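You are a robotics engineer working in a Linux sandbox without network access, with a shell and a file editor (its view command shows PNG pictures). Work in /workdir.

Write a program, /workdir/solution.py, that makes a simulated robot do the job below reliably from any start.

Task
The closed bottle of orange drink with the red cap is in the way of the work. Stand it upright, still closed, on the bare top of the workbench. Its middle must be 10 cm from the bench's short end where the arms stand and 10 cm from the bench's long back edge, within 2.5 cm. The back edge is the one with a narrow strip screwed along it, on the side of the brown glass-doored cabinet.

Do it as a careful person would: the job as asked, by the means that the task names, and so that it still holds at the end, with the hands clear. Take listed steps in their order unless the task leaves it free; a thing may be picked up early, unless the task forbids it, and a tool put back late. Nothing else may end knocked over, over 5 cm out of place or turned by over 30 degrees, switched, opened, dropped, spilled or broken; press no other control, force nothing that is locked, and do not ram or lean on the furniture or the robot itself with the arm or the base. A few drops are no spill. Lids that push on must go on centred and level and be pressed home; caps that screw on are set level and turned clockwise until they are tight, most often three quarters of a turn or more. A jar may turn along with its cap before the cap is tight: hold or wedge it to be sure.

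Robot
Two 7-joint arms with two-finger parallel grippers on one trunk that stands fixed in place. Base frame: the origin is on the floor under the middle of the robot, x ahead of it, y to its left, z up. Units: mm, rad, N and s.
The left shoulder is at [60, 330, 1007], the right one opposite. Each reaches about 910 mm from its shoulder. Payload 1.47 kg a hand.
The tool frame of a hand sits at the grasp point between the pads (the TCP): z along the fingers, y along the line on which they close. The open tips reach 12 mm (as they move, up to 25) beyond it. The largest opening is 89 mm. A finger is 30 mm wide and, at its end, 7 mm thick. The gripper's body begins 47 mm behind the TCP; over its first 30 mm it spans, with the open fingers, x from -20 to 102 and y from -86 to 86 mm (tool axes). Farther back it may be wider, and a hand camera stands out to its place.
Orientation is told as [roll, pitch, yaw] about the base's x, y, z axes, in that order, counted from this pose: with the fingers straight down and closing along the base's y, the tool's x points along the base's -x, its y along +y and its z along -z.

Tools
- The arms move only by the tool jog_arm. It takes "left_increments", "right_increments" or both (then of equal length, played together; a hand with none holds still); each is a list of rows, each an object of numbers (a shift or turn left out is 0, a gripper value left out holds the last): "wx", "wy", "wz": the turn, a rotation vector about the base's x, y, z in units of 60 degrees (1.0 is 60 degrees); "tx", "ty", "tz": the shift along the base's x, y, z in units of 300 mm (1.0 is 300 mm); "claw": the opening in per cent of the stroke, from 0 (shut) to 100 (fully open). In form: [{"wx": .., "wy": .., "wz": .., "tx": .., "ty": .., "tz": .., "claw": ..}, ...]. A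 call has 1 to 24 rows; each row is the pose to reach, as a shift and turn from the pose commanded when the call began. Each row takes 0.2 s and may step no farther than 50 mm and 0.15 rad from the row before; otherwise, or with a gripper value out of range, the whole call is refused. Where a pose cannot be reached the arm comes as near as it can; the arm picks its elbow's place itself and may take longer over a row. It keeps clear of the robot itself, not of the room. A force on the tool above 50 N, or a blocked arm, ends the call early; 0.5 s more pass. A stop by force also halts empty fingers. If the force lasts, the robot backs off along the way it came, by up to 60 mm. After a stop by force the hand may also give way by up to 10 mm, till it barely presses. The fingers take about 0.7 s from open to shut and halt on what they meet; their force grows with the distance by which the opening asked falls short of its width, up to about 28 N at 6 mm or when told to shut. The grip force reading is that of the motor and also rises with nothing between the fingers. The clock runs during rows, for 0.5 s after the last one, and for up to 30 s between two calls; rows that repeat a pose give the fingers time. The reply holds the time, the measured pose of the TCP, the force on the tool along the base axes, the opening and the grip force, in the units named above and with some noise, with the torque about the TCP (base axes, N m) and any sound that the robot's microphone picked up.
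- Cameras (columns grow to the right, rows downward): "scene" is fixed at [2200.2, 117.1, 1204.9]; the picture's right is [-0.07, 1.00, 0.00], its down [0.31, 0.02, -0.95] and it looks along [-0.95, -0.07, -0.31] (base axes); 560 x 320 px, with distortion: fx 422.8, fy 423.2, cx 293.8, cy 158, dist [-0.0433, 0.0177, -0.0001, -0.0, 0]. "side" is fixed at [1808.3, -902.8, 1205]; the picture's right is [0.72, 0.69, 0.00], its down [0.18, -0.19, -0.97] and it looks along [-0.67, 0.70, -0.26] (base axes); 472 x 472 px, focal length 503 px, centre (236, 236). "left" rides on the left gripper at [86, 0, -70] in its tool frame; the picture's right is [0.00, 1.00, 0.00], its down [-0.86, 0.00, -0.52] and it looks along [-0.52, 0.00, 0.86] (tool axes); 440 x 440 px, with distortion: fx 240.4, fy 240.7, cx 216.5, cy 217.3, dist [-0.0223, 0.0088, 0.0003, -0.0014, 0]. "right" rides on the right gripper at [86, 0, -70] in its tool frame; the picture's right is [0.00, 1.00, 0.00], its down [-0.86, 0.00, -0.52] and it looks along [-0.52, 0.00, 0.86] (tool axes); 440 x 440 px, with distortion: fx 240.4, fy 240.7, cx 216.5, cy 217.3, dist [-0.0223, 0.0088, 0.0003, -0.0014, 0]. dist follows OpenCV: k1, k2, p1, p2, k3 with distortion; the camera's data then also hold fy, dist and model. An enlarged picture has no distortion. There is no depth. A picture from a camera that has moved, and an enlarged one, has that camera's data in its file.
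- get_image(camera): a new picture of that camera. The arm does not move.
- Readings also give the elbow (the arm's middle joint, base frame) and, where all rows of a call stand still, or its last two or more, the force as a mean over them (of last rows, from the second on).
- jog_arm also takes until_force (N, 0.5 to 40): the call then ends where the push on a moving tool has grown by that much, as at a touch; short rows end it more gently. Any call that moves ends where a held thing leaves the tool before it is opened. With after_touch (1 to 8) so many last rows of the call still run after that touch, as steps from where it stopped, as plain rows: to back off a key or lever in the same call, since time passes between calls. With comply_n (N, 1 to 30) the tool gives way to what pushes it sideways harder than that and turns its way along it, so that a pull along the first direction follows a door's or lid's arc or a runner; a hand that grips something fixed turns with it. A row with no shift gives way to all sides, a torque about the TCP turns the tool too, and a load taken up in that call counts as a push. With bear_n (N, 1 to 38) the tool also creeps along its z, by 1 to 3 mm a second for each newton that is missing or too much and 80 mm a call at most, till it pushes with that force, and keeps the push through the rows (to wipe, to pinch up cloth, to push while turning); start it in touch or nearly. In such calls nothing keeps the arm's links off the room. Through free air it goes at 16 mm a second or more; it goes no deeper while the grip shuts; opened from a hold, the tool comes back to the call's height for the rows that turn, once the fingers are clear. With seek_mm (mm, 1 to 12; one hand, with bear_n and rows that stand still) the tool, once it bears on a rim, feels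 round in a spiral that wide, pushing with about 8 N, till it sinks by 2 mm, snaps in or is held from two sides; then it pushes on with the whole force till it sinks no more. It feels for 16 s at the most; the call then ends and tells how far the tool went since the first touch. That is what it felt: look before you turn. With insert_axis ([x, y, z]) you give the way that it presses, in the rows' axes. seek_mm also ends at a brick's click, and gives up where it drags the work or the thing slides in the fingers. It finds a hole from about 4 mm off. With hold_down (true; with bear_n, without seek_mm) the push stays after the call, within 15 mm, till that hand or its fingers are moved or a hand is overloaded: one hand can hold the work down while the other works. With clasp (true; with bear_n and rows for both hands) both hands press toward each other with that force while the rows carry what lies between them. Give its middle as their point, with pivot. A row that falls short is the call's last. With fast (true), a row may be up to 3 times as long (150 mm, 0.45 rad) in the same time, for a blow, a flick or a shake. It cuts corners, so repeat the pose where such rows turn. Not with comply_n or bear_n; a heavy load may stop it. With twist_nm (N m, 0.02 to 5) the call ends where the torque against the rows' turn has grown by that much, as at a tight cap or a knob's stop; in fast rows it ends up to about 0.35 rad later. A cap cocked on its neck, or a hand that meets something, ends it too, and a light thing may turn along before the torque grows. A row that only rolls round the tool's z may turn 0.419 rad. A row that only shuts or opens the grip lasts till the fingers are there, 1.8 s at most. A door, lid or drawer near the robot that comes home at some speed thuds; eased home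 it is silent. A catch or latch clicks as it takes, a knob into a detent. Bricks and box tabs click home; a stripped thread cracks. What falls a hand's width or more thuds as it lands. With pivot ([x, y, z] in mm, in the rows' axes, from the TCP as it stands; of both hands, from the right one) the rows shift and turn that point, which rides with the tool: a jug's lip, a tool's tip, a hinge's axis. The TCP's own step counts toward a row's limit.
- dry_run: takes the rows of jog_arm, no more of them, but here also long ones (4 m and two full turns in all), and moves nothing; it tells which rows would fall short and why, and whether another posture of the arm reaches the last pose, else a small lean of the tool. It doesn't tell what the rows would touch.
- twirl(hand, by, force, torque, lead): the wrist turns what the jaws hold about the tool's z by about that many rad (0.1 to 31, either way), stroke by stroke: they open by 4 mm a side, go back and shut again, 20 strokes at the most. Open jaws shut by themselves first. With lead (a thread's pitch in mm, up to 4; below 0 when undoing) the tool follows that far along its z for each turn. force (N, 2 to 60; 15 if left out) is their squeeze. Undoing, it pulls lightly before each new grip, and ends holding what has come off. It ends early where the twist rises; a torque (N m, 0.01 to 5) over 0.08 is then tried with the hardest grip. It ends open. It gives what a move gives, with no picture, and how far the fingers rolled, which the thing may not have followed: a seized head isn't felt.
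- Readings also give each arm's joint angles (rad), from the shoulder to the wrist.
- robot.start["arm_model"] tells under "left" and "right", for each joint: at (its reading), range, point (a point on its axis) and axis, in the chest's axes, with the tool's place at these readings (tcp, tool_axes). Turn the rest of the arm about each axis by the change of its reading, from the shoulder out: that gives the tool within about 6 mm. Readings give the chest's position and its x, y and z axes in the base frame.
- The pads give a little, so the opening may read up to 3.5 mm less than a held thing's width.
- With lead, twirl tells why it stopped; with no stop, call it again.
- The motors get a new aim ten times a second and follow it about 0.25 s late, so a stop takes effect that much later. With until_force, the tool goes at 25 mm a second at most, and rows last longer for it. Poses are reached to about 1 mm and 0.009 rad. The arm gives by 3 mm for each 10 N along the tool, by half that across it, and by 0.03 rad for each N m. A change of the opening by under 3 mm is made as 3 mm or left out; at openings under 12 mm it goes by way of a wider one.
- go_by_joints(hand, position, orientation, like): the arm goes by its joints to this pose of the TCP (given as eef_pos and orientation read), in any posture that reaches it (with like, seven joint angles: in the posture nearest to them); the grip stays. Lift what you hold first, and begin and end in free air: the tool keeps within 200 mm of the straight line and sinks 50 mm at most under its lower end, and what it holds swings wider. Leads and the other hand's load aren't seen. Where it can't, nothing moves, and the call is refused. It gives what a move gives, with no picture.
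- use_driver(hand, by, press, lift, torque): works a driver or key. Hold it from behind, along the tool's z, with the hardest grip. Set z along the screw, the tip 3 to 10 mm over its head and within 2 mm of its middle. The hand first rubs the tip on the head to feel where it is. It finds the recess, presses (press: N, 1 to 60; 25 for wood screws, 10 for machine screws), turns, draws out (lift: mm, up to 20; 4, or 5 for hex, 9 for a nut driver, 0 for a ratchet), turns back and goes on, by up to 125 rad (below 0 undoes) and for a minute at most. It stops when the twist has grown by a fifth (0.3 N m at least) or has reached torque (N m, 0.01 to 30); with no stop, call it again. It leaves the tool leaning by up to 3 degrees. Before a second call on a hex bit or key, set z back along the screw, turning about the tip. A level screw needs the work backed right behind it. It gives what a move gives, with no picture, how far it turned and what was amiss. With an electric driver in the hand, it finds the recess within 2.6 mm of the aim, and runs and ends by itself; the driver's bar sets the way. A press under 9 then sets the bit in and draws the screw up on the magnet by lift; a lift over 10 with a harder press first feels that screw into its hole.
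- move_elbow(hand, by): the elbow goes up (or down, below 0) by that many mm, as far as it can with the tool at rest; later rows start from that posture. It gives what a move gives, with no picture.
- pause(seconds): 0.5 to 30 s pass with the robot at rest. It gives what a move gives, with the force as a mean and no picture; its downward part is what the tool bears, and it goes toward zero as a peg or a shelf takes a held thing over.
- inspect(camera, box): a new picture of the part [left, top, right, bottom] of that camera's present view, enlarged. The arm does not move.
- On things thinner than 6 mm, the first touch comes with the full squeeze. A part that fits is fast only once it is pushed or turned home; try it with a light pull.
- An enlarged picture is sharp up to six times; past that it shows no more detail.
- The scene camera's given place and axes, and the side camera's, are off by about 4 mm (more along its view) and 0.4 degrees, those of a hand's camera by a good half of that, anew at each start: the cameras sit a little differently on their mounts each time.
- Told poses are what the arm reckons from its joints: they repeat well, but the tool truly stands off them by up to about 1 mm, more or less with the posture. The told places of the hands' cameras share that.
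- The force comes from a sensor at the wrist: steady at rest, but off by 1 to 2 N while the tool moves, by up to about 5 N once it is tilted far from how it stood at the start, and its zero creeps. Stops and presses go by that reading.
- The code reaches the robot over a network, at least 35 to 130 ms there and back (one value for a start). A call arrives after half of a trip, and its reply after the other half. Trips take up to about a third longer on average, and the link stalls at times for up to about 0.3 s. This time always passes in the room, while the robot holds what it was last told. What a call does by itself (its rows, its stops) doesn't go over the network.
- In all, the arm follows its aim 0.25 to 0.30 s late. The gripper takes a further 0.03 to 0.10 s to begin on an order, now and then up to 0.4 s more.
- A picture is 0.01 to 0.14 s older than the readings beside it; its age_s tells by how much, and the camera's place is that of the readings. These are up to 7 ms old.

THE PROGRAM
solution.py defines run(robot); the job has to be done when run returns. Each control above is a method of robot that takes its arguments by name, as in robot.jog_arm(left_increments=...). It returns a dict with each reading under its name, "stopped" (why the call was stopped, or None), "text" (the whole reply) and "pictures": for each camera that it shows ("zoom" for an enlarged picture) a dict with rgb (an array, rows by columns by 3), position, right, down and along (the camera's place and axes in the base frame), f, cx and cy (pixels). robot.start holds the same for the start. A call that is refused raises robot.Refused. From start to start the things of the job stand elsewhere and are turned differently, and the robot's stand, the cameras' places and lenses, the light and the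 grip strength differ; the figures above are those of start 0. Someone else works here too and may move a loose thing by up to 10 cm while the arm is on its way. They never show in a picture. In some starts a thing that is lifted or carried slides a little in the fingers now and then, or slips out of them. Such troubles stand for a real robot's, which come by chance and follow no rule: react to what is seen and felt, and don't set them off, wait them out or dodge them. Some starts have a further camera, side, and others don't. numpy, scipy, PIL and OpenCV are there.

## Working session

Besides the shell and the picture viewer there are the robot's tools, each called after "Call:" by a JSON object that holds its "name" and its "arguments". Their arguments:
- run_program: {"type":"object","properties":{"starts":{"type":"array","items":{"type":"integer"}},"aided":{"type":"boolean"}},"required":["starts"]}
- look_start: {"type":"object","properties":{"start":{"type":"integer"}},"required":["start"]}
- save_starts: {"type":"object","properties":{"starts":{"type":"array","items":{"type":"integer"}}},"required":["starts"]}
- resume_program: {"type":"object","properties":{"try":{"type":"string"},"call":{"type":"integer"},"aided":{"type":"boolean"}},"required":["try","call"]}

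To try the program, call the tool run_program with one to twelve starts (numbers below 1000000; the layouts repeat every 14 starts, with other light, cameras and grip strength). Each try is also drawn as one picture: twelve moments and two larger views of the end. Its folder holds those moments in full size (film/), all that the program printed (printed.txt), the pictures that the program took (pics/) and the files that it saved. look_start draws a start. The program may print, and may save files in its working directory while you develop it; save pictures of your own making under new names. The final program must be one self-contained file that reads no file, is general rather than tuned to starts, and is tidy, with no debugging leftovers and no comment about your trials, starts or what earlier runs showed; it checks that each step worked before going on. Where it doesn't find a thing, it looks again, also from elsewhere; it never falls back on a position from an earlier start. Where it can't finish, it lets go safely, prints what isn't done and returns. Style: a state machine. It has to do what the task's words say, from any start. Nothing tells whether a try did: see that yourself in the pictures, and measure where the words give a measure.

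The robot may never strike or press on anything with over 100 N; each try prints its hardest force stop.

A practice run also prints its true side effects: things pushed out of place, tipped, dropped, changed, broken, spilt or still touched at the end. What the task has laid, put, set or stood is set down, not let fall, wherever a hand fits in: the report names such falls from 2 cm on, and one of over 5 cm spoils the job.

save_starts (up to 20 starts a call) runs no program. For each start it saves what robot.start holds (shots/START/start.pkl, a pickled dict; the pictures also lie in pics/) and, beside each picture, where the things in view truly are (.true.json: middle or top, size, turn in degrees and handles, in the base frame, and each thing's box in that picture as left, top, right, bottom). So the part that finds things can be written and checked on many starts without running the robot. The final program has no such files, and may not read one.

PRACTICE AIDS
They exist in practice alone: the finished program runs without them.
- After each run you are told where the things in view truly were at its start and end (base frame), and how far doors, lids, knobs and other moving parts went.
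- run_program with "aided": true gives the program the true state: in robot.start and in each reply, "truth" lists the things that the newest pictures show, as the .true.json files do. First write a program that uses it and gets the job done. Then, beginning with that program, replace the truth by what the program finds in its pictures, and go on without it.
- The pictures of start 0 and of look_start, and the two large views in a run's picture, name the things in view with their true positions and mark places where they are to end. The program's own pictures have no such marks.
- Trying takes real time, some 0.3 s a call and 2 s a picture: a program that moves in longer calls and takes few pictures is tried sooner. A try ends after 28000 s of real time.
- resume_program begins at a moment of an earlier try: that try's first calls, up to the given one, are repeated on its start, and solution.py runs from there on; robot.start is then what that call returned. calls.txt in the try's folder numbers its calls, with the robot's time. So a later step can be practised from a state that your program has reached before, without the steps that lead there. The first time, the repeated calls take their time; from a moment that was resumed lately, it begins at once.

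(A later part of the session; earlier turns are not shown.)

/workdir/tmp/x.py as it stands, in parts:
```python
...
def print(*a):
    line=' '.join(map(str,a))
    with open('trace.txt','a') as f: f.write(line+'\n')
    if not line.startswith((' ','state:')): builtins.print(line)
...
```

Call:
{"name": "run_program", "arguments": {"starts": [3010,3011,3012,3013,3014,3015,3016,3017,3018,3019,3020,3021]}}

```text
start 3010: the program ran to its end; ended at 66 s after 59 calls; force stops 0; side effects: none; picture: runs/047_start3010/film.png
truly, at the start (base frame, mm): drink bottle middle [875.0, -82.0, 832.0], turned -66.0 degrees; near bench end top [841.0, 78.0, 720.0], turned -45.0 degrees
truly, at the end (base frame, mm): drink bottle middle [393.0, 40.0, 814.0], turned 13.0 degrees; near bench end top [841.0, 78.0, 720.0], turned -45.0 degrees; bottle cap middle [393.0, 40.0, 904.0], turned 13.0 degrees
state: survey
state: find_corner
state: find_bottle
state: plan
state: approach
state: grasp
state: carry
state: set_down
state: release
state: verify
done: the bottle stands 100 mm from the back edge and 102 mm from the near end

start 3011: the program ran to its end; ended at 65 s after 60 calls; force stops 0; side effects: none; picture: runs/047_start3011/film.png
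truly, at the start (base frame, mm): drink bottle middle [678.0, -307.0, 832.0], turned 161.0 degrees; near bench end top [877.0, 113.0, 720.0], turned -45.0 degrees; bottle cap middle [678.0, -307.0, 922.0], turned 161.0 degrees
truly, at the end (base frame, mm): drink bottle middle [427.0, 69.0, 814.0], turned -145.0 degrees; near bench end top [877.0, 113.0, 720.0], turned -45.0 degrees; bottle cap middle [427.0, 69.0, 904.0], turned -145.0 degrees
state: survey
state: find_corner
state: find_bottle
state: plan
state: approach
state: grasp
state: carry
the bottle has slid in the fingers
state: set_down
state: release
state: verify
done: the bottle stands 102 mm from the back edge and 101 mm from the near end

start 3012: the program ran to its end; ended at 98 s after 91 calls; force stops 0; side effects: none; picture: runs/047_start3012/film.png
truly, at the start (base frame, mm): drink bottle middle [787.0, -309.0, 832.0], turned 34.0 degrees; near bench end top [841.0, 78.0, 720.0], turned -45.0 degrees; bottle cap middle [787.0, -309.0, 922.0], turned 34.0 degrees
truly, at the end (base frame, mm): drink bottle middle [390.0, 39.0, 814.0], turned 108.0 degrees; near bench end top [841.0, 78.0, 720.0], turned -45.0 degrees; bottle cap middle [390.0, 39.0, 904.0], turned 108.0 degrees
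state: survey
state: find_corner
state: find_bottle
state: plan
state: approach
state: grasp
state: carry
the bottle has slid in the fingers
the bottle has slid in the fingers
the hold has become poor: the bottle is set down here
state: set_down
state: release
state: verify
state: plan
state: approach
state: grasp
state: carry
the bottle has slid in the fingers
state: set_down
state: release
state: verify
done: the bottle stands 99 mm from the back edge and 101 mm from the near end

start 3013: the program ran to its end; ended at 69 s after 60 calls; force stops 0; side effects: none; picture: runs/047_start3013/film.png
truly, at the start (base frame, mm): drink bottle middle [728.0, -336.0, 832.0], turned 104.0 degrees; near bench end top [841.0, 78.0, 720.0], turned -45.0 degrees; bottle cap middle [728.0, -336.0, 922.0], turned 104.0 degrees
truly, at the end (base frame, mm): drink bottle middle [390.0, 37.0, 814.0], turned -177.0 degrees; near bench end top [841.0, 78.0, 720.0], turned -45.0 degrees; bottle cap middle [390.0, 37.0, 904.0], turned -177.0 degrees
state: survey
state: find_corner
state: find_bottle
state: plan
state: approach
state: grasp
state: carry
state: set_down
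state: release
state: verify
done: the bottle stands 99 mm from the back edge and 102 mm from the near end

start 3014: the program ran to its end; ended at 59 s after 54 calls; force stops 0; side effects: none; picture: runs/047_start3014/film.png
truly, at the start (base frame, mm): drink bottle middle [742.0, 11.0, 832.0], turned -46.0 degrees; near bench end top [912.0, 148.0, 720.0], turned -45.0 degrees; bottle cap middle [742.0, 11.0, 922.0], turned -46.0 degrees
truly, at the end (base frame, mm): drink bottle middle [456.0, 109.0, 814.0], turned -20.0 degrees; near bench end top [912.0, 148.0, 720.0], turned -45.0 degrees; bottle cap middle [456.0, 109.0, 904.0], turned -20.0 degrees
state: survey
state: find_corner
state: find_bottle
state: plan
state: approach
state: grasp
state: carry
state: set_down
state: release
state: verify
done: the bottle stands 101 mm from the back edge and 102 mm from the near end

start 3015: the program ran to its end; ended at 63 s after 57 calls; force stops 0; side effects: none; picture: runs/047_start3015/film.png
truly, at the start (base frame, mm): drink bottle middle [690.0, -234.0, 832.0], turned -124.0 degrees; near bench end top [912.0, 78.0, 720.0], turned -45.0 degrees; bottle cap middle [690.0, -234.0, 922.0], turned -124.0 degrees; wooden hand plane middle [823.0, 299.0, 755.0], turned -33.0 degrees
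truly, at the end (base frame, mm): drink bottle middle [462.0, 34.0, 814.0], turned -75.0 degrees; near bench end top [912.0, 78.0, 720.0], turned -45.0 degrees; bottle cap middle [462.0, 34.0, 904.0], turned -75.0 degrees
state: survey
state: find_corner
state: find_bottle
state: plan
state: approach
state: grasp
state: carry
state: set_down
state: release
state: verify
done: the bottle stands 99 mm from the back edge and 101 mm from the near end

start 3016: the program ran to its end; ended at 66 s after 58 calls; force stops 0; side effects: none; picture: runs/047_start3016/film.png
truly, at the start (base frame, mm): drink bottle middle [696.0, 469.0, 832.0], turned 33.0 degrees; near bench end top [590.0, 700.0, 720.0], turned 0.0 degrees; bottle cap middle [696.0, 469.0, 922.0], turned 33.0 degrees; wooden hand plane middle [371.0, 793.0, 755.0], turned 12.0 degrees
truly, at the end (base frame, mm): drink bottle middle [295.0, 351.0, 814.0], turned 53.0 degrees; near bench end top [590.0, 700.0, 720.0], turned 0.0 degrees; bottle cap middle [295.0, 351.0, 904.0], turned 53.0 degrees
state: survey
state: find_corner
state: find_bottle
state: plan
state: approach
state: grasp
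state: carry
state: set_down
state: release
state: verify
done: the bottle stands 99 mm from the back edge and 102 mm from the near end

start 3017: the program ran to its end; ended at 63 s after 57 calls; force stops 0; side effects: none; picture: runs/047_start3017/film.png
truly, at the start (base frame, mm): drink bottle middle [753.0, -276.0, 832.0], turned 140.0 degrees; near bench end top [912.0, 78.0, 720.0], turned -45.0 degrees; bottle cap middle [753.0, -276.0, 922.0], turned 140.0 degrees
truly, at the end (base frame, mm): drink bottle middle [462.0, 37.0, 814.0], turned -166.0 degrees; near bench end top [912.0, 78.0, 720.0], turned -45.0 degrees; bottle cap middle [462.0, 37.0, 904.0], turned -166.0 degrees
state: survey
state: find_corner
state: find_bottle
state: plan
state: approach
state: grasp
state: carry
state: set_down
state: release
state: verify
done: the bottle stands 98 mm from the back edge and 99 mm from the near end

start 3018: the program ran to its end; ended at 64 s after 57 calls; force stops 0; side effects: none; picture: runs/047_start3018/film.png
truly, at the start (base frame, mm): drink bottle middle [676.0, -257.0, 832.0], turned 78.0 degrees; near bench end top [841.0, 78.0, 720.0], turned -45.0 degrees; bottle cap middle [676.0, -257.0, 922.0], turned 78.0 degrees
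truly, at the end (base frame, mm): drink bottle middle [390.0, 36.0, 814.0], turned 150.0 degrees; near bench end top [841.0, 78.0, 720.0], turned -45.0 degrees; bottle cap middle [390.0, 36.0, 904.0], turned 150.0 degrees
state: survey
state: find_corner
state: find_bottle
state: plan
state: approach
state: grasp
state: carry
state: set_down
state: release
state: verify
done: the bottle stands 102 mm from the back edge and 99 mm from the near end

start 3019: the program ran to its end; ended at 62 s after 55 calls; force stops 0; side effects: none; picture: runs/047_start3019/film.png
truly, at the start (base frame, mm): drink bottle middle [822.0, 70.0, 832.0], turned -93.0 degrees; near bench end top [877.0, 113.0, 720.0], turned -45.0 degrees; bottle cap middle [822.0, 70.0, 922.0], turned -93.0 degrees; wooden hand plane middle [788.0, 334.0, 755.0], turned -33.0 degrees
truly, at the end (base frame, mm): drink bottle middle [424.0, 71.0, 814.0], turned -94.0 degrees; near bench end top [877.0, 113.0, 720.0], turned -45.0 degrees; bottle cap middle [424.0, 71.0, 904.0], turned -94.0 degrees
state: survey
state: find_corner
state: find_bottle
state: plan
state: approach
state: grasp
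state: carry
state: set_down
state: release
state: verify
done: the bottle stands 99 mm from the back edge and 99 mm from the near end

start 3020: the program ran to its end; ended at 65 s after 60 calls; force stops 0; side effects: none; picture: runs/047_start3020/film.png
truly, at the start (base frame, mm): drink bottle middle [803.0, -215.0, 832.0], turned 53.0 degrees; near bench end top [877.0, 113.0, 720.0], turned -45.0 degrees; bottle cap middle [803.0, -215.0, 922.0], turned 53.0 degrees
truly, at the end (base frame, mm): drink bottle middle [427.0, 73.0, 814.0], turned 110.0 degrees; near bench end top [877.0, 113.0, 720.0], turned -45.0 degrees; bottle cap middle [427.0, 73.0, 904.0], turned 110.0 degrees
state: survey
state: find_corner
state: find_bottle
state: plan
state: approach
state: grasp
state: carry
the bottle has slid in the fingers
state: set_down
state: release
state: verify
done: the bottle stands 101 mm from the back edge and 101 mm from the near end

start 3021: the program ran to its end; ended at 67 s after 57 calls; force stops 0; side effects: none; picture: runs/047_start3021/film.png
truly, at the start (base frame, mm): drink bottle middle [699.0, -154.0, 832.0], turned 128.0 degrees; near bench end top [891.0, -28.0, 720.0], turned -135.0 degrees
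truly, at the end (base frame, mm): drink bottle middle [850.0, 422.0, 814.0], turned -173.0 degrees; near bench end top [891.0, -28.0, 720.0], turned -135.0 degrees; bottle cap middle [850.0, 422.0, 904.0], turned -173.0 degrees
state: survey
state: find_corner
state: find_bottle
state: plan
state: approach
state: grasp
state: carry
state: set_down
state: release
state: verify
done: the bottle stands 99 mm from the back edge and 98 mm from the near end
```

Call:
{"name": "run_program", "arguments": {"starts": [3022,3023,51807,90412,123457,250003,377779,408126,555551,640922,777770,912345]}}

```text
start 3022: the program ran to its end; ended at 68 s after 57 calls; force stops 0; side effects: none; picture: runs/048_start3022/film.png
truly, at the start (base frame, mm): drink bottle middle [753.0, -90.0, 832.0], turned 22.0 degrees; near bench end top [947.0, 114.0, 720.0], turned -45.0 degrees; bottle cap middle [753.0, -90.0, 922.0], turned 22.0 degrees
truly, at the end (base frame, mm): drink bottle middle [499.0, 75.0, 814.0], turned 73.0 degrees; near bench end top [947.0, 114.0, 720.0], turned -45.0 degrees; bottle cap middle [499.0, 75.0, 904.0], turned 73.0 degrees
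state: survey
state: find_corner
state: find_bottle
state: plan
state: approach
state: grasp
state: carry
state: set_down
state: release
state: verify
done: the bottle stands 100 mm from the back edge and 104 mm from the near end

start 3023: the program ran to its end; ended at 62 s after 53 calls; force stops 0; side effects: none; picture: runs/048_start3023/film.png
truly, at the start (base frame, mm): drink bottle middle [702.0, 48.0, 832.0], turned -141.0 degrees; near bench end top [877.0, 113.0, 720.0], turned -45.0 degrees; bottle cap middle [702.0, 48.0, 922.0], turned -141.0 degrees
truly, at the end (base frame, mm): drink bottle middle [424.0, 71.0, 814.0], turned -140.0 degrees; near bench end top [877.0, 113.0, 720.0], turned -45.0 degrees; bottle cap middle [424.0, 71.0, 904.0], turned -140.0 degrees
state: survey
state: find_corner
state: find_bottle
state: plan
state: approach
state: grasp
state: carry
state: set_down
state: release
state: verify
done: the bottle stands 103 mm from the back edge and 101 mm from the near end

start 51807: the program ran to its end; ended at 72 s after 58 calls; force stops 0; side effects: none; picture: runs/048_start51807/film.png
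truly, at the start (base frame, mm): drink bottle middle [753.0, -276.0, 832.0], turned 140.0 degrees; near bench end top [912.0, 78.0, 720.0], turned -45.0 degrees; bottle cap middle [753.0, -276.0, 922.0], turned 140.0 degrees
truly, at the end (base frame, mm): drink bottle middle [462.0, 37.0, 814.0], turned -168.0 degrees; near bench end top [912.0, 78.0, 720.0], turned -45.0 degrees; bottle cap middle [462.0, 37.0, 904.0], turned -168.0 degrees
state: survey
state: find_corner
state: find_bottle
state: plan
state: approach
state: grasp
state: carry
state: set_down
state: release
state: verify
done: the bottle stands 99 mm from the back edge and 101 mm from the near end

start 90412: the program ran to its end; ended at 67 s after 59 calls; force stops 0; side effects: none; picture: runs/048_start90412/film.png
truly, at the start (base frame, mm): drink bottle middle [875.0, -82.0, 832.0], turned -66.0 degrees; near bench end top [841.0, 78.0, 720.0], turned -45.0 degrees
truly, at the end (base frame, mm): drink bottle middle [389.0, 40.0, 814.0], turned 17.0 degrees; near bench end top [841.0, 78.0, 720.0], turned -45.0 degrees; bottle cap middle [389.0, 40.0, 904.0], turned 17.0 degrees
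state: survey
state: find_corner
state: find_bottle
state: plan
state: approach
state: grasp
state: carry
the bottle has slid in the fingers
state: set_down
state: release
state: verify
done: the bottle stands 97 mm from the back edge and 100 mm from the near end

start 123457: the program ran to its end; ended at 67 s after 57 calls; force stops 0; side effects: none; picture: runs/048_start123457/film.png
truly, at the start (base frame, mm): drink bottle middle [690.0, -234.0, 832.0], turned -124.0 degrees; near bench end top [912.0, 78.0, 720.0], turned -45.0 degrees; bottle cap middle [690.0, -234.0, 922.0], turned -124.0 degrees
truly, at the end (base frame, mm): drink bottle middle [460.0, 37.0, 814.0], turned -74.0 degrees; near bench end top [912.0, 78.0, 720.0], turned -45.0 degrees; bottle cap middle [460.0, 37.0, 904.0], turned -74.0 degrees
state: survey
state: find_corner
state: find_bottle
state: plan
state: approach
state: grasp
state: carry
state: set_down
state: release
state: verify
done: the bottle stands 98 mm from the back edge and 100 mm from the near end

start 250003: the program ran to its end; ended at 62 s after 56 calls; force stops 0; side effects: none; picture: runs/048_start250003/film.png
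truly, at the start (base frame, mm): drink bottle middle [690.0, -234.0, 832.0], turned -124.0 degrees; near bench end top [912.0, 78.0, 720.0], turned -45.0 degrees; bottle cap middle [690.0, -234.0, 922.0], turned -124.0 degrees
truly, at the end (base frame, mm): drink bottle middle [463.0, 41.0, 814.0], turned -74.0 degrees; near bench end top [912.0, 78.0, 720.0], turned -45.0 degrees; bottle cap middle [463.0, 41.0, 904.0], turned -74.0 degrees
state: survey
state: find_corner
state: find_bottle
state: plan
state: approach
state: grasp
state: carry
state: set_down
state: release
state: verify
done: the bottle stands 99 mm from the back edge and 98 mm from the near end

start 377779: the program ran to its end; ended at 64 s after 60 calls; force stops 0; side effects: none; picture: runs/048_start377779/film.png
truly, at the start (base frame, mm): drink bottle middle [728.0, -336.0, 832.0], turned 104.0 degrees; near bench end top [841.0, 78.0, 720.0], turned -45.0 degrees; bottle cap middle [728.0, -336.0, 922.0], turned 104.0 degrees
truly, at the end (base frame, mm): drink bottle middle [392.0, 39.0, 814.0], turned -177.0 degrees; near bench end top [841.0, 78.0, 720.0], turned -45.0 degrees; bottle cap middle [392.0, 39.0, 904.0], turned -177.0 degrees
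state: survey
state: find_corner
state: find_bottle
state: plan
state: approach
state: grasp
state: carry
state: set_down
state: release
state: verify
done: the bottle stands 97 mm from the back edge and 100 mm from the near end

start 408126: the program ran to its end; ended at 67 s after 58 calls; force stops 0; side effects: none; picture: runs/048_start408126/film.png
truly, at the start (base frame, mm): drink bottle middle [753.0, -90.0, 832.0], turned 22.0 degrees; near bench end top [947.0, 114.0, 720.0], turned -45.0 degrees; bottle cap middle [753.0, -90.0, 922.0], turned 22.0 degrees
truly, at the end (base frame, mm): drink bottle middle [503.0, 73.0, 814.0], turned 73.0 degrees; near bench end top [947.0, 114.0, 720.0], turned -45.0 degrees; bottle cap middle [503.0, 73.0, 904.0], turned 73.0 degrees
state: survey
state: find_corner
state: find_bottle
state: plan
state: approach
state: grasp
state: carry
the bottle has slid in the fingers
state: set_down
state: release
state: verify
done: the bottle stands 99 mm from the back edge and 101 mm from the near end

start 555551: the program ran to its end; ended at 66 s after 60 calls; force stops 0; side effects: none; picture: runs/048_start555551/film.png
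truly, at the start (base frame, mm): drink bottle middle [728.0, -336.0, 832.0], turned 104.0 degrees; near bench end top [841.0, 78.0, 720.0], turned -45.0 degrees; bottle cap middle [728.0, -336.0, 922.0], turned 104.0 degrees
truly, at the end (base frame, mm): drink bottle middle [394.0, 36.0, 814.0], turned -178.0 degrees; near bench end top [841.0, 78.0, 720.0], turned -45.0 degrees; bottle cap middle [394.0, 36.0, 904.0], turned -178.0 degrees
state: survey
state: find_corner
state: find_bottle
state: plan
state: approach
state: grasp
state: carry
state: set_down
state: release
state: verify
done: the bottle stands 100 mm from the back edge and 101 mm from the near end

start 640922: the program ran to its end; ended at 68 s after 65 calls; force stops 0; side effects: none; picture: runs/048_start640922/film.png
truly, at the start (base frame, mm): drink bottle middle [787.0, -309.0, 832.0], turned 34.0 degrees; near bench end top [841.0, 78.0, 720.0], turned -45.0 degrees; bottle cap middle [787.0, -309.0, 922.0], turned 34.0 degrees
truly, at the end (base frame, mm): drink bottle middle [393.0, 38.0, 814.0], turned 109.0 degrees; near bench end top [841.0, 78.0, 720.0], turned -45.0 degrees; bottle cap middle [393.0, 38.0, 904.0], turned 109.0 degrees
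state: survey
state: find_corner
state: find_bottle
state: plan
state: approach
state: grasp
state: carry
the bottle has slid in the fingers
the bottle has slid in the fingers
the bottle has slid in the fingers
state: set_down
the bottle has slid in the fingers
state: release
state: verify
done: the bottle stands 98 mm from the back edge and 99 mm from the near end

start 777770: the program ran to its end; ended at 70 s after 62 calls; force stops 0; side effects: none; picture: runs/048_start777770/film.png
truly, at the start (base frame, mm): drink bottle middle [875.0, -82.0, 832.0], turned -66.0 degrees; near bench end top [841.0, 78.0, 720.0], turned -45.0 degrees; bottle cap middle [875.0, -82.0, 922.0], turned -66.0 degrees; large laminated panel middle [920.0, -121.0, 729.0], turned 15.0 degrees
truly, at the end (base frame, mm): drink bottle middle [396.0, 38.0, 814.0], turned 18.0 degrees; near bench end top [841.0, 78.0, 720.0], turned -45.0 degrees; bottle cap middle [396.0, 38.0, 904.0], turned 18.0 degrees
state: survey
state: find_corner
state: find_bottle
state: plan
state: approach
state: grasp
state: carry
the bottle has slid in the fingers
the bottle has slid in the fingers
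state: set_down
state: release
state: verify
done: the bottle stands 100 mm from the back edge and 101 mm from the near end

start 912345: the program ran to its end; ended at 67 s after 57 calls; force stops 0; side effects: none; picture: runs/048_start912345/film.png
truly, at the start (base frame, mm): drink bottle middle [753.0, -276.0, 832.0], turned 140.0 degrees; near bench end top [912.0, 78.0, 720.0], turned -45.0 degrees; bottle cap middle [753.0, -276.0, 922.0], turned 140.0 degrees
truly, at the end (base frame, mm): drink bottle middle [460.0, 41.0, 814.0], turned -166.0 degrees; near bench end top [912.0, 78.0, 720.0], turned -45.0 degrees; bottle cap middle [460.0, 41.0, 904.0], turned -166.0 degrees
state: survey
state: find_corner
state: find_bottle
state: plan
state: approach
state: grasp
state: carry
state: set_down
state: release
state: verify
done: the bottle stands 98 mm from the back edge and 99 mm from the near end
```

View /workdir/runs/047_start3012/film.png

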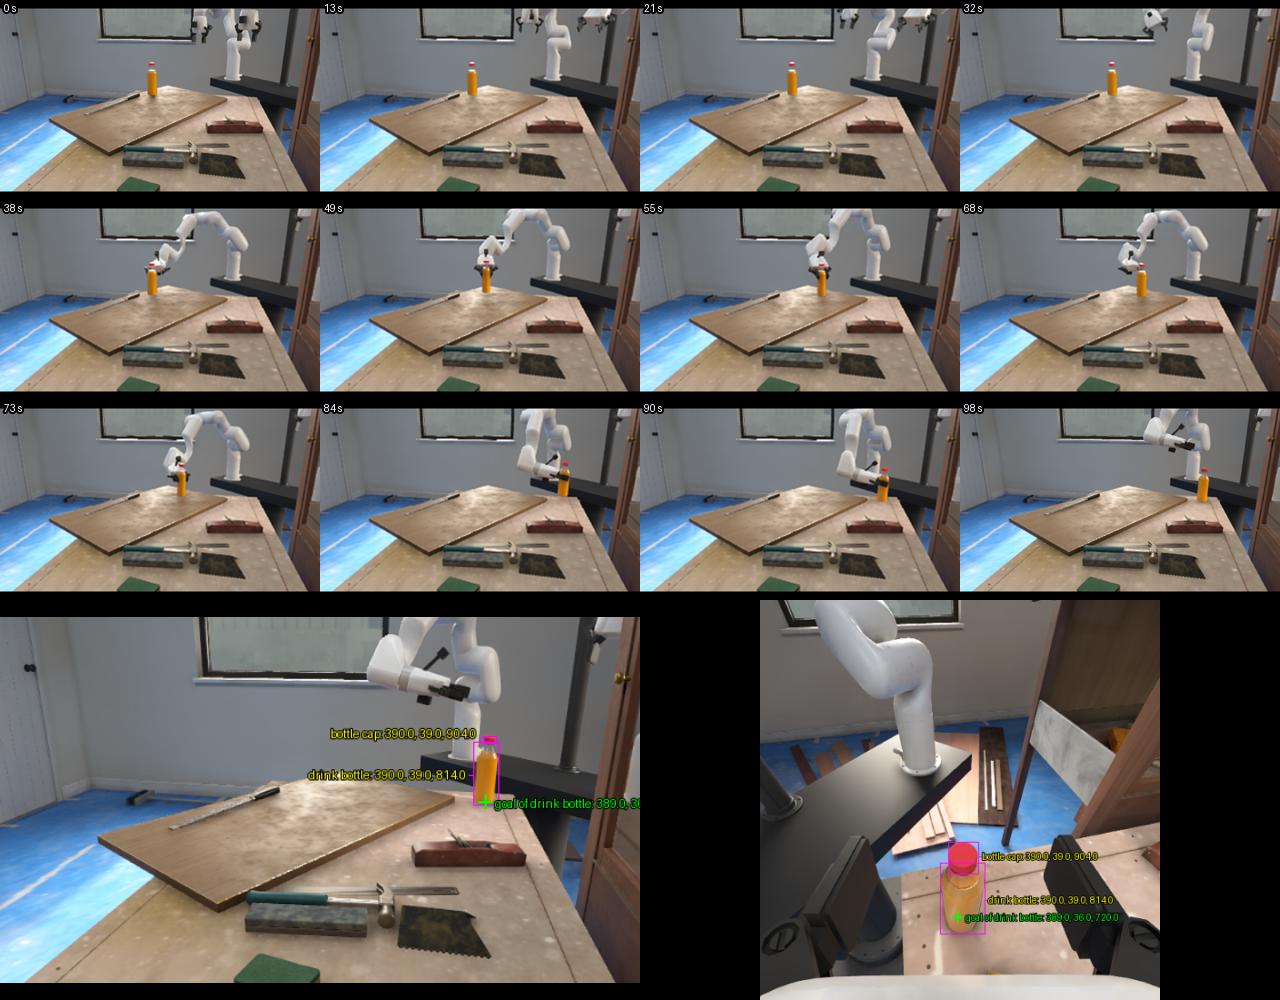

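```bash
cd /workdir && python - <<'EOF'
import numpy as np,glob
G={0:(389,36),2:(389,36),3:(389,36),8:(389,36),1:(424,71),9:(424,71),10:(424,71),13:(424,71),4:(459,106),5:(459,36),7:(459,36),12:(494,72),6:(300,350),11:(848,424)}
E={3010:(393,40),3011:(427,69),3012:(390,39),3013:(390,37),3014:(456,109),3015:(462,34),3016:(295,351),3017:(462,37),3018:(390,36),3019:(424,71),3020:(427,73),3021:(850,422),
3022:(499,75),3023:(424,71),51807:(462,37),90412:(389,40),123457:(460,37),250003:(463,41),377779:(392,39),408126:(503,73),555551:(394,36),640922:(393,38),777770:(396,38),912345:(460,41)}
e={s:round(float(np.hypot(*np.subtract(p,G[s%14]))),1) for s,p in E.items()}
print(e,'max',max(e.values()),'layouts',sorted({s%14 for s in E}))
P=[open(f).read() for f in glob.glob('runs/04[78]_*/printed.txt')]
print(len(P),'slid',sum('slid' in p for p in P),'regrip',sum('poor' in p for p in P),'trouble',sum('trouble' in p for p in P),'done',sum('\ndone:' in p for p in P))
EOF
for d in runs/04[78]_*; do cmp -s $d/solution.py solution.py || echo differs $d; done; cmp solution.py tmp/good_047.py && echo same; tail -4 solution.py
```

```text
{3010: 5.7, 3011: 3.6, 3012: 3.2, 3013: 1.4, 3014: 4.2, 3015: 3.6, 3016: 5.1, 3017: 3.2, 3018: 1.0, 3019: 0.0, 3020: 3.6, 3021: 2.8, 3022: 5.8, 3023: 0.0, 51807: 3.2, 90412: 4.0, 123457: 1.4, 250003: 6.4, 377779: 4.2, 408126: 9.1, 555551: 5.0, 640922: 4.5, 777770: 7.3, 912345: 5.1} max 9.1 layouts [0, 1, 2, 3, 4, 5, 6, 7, 8, 9, 10, 11, 12, 13]
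24 slid 7 regrip 1 trouble 0 done 24
same


def run(robot):
    Job(robot).run()
```

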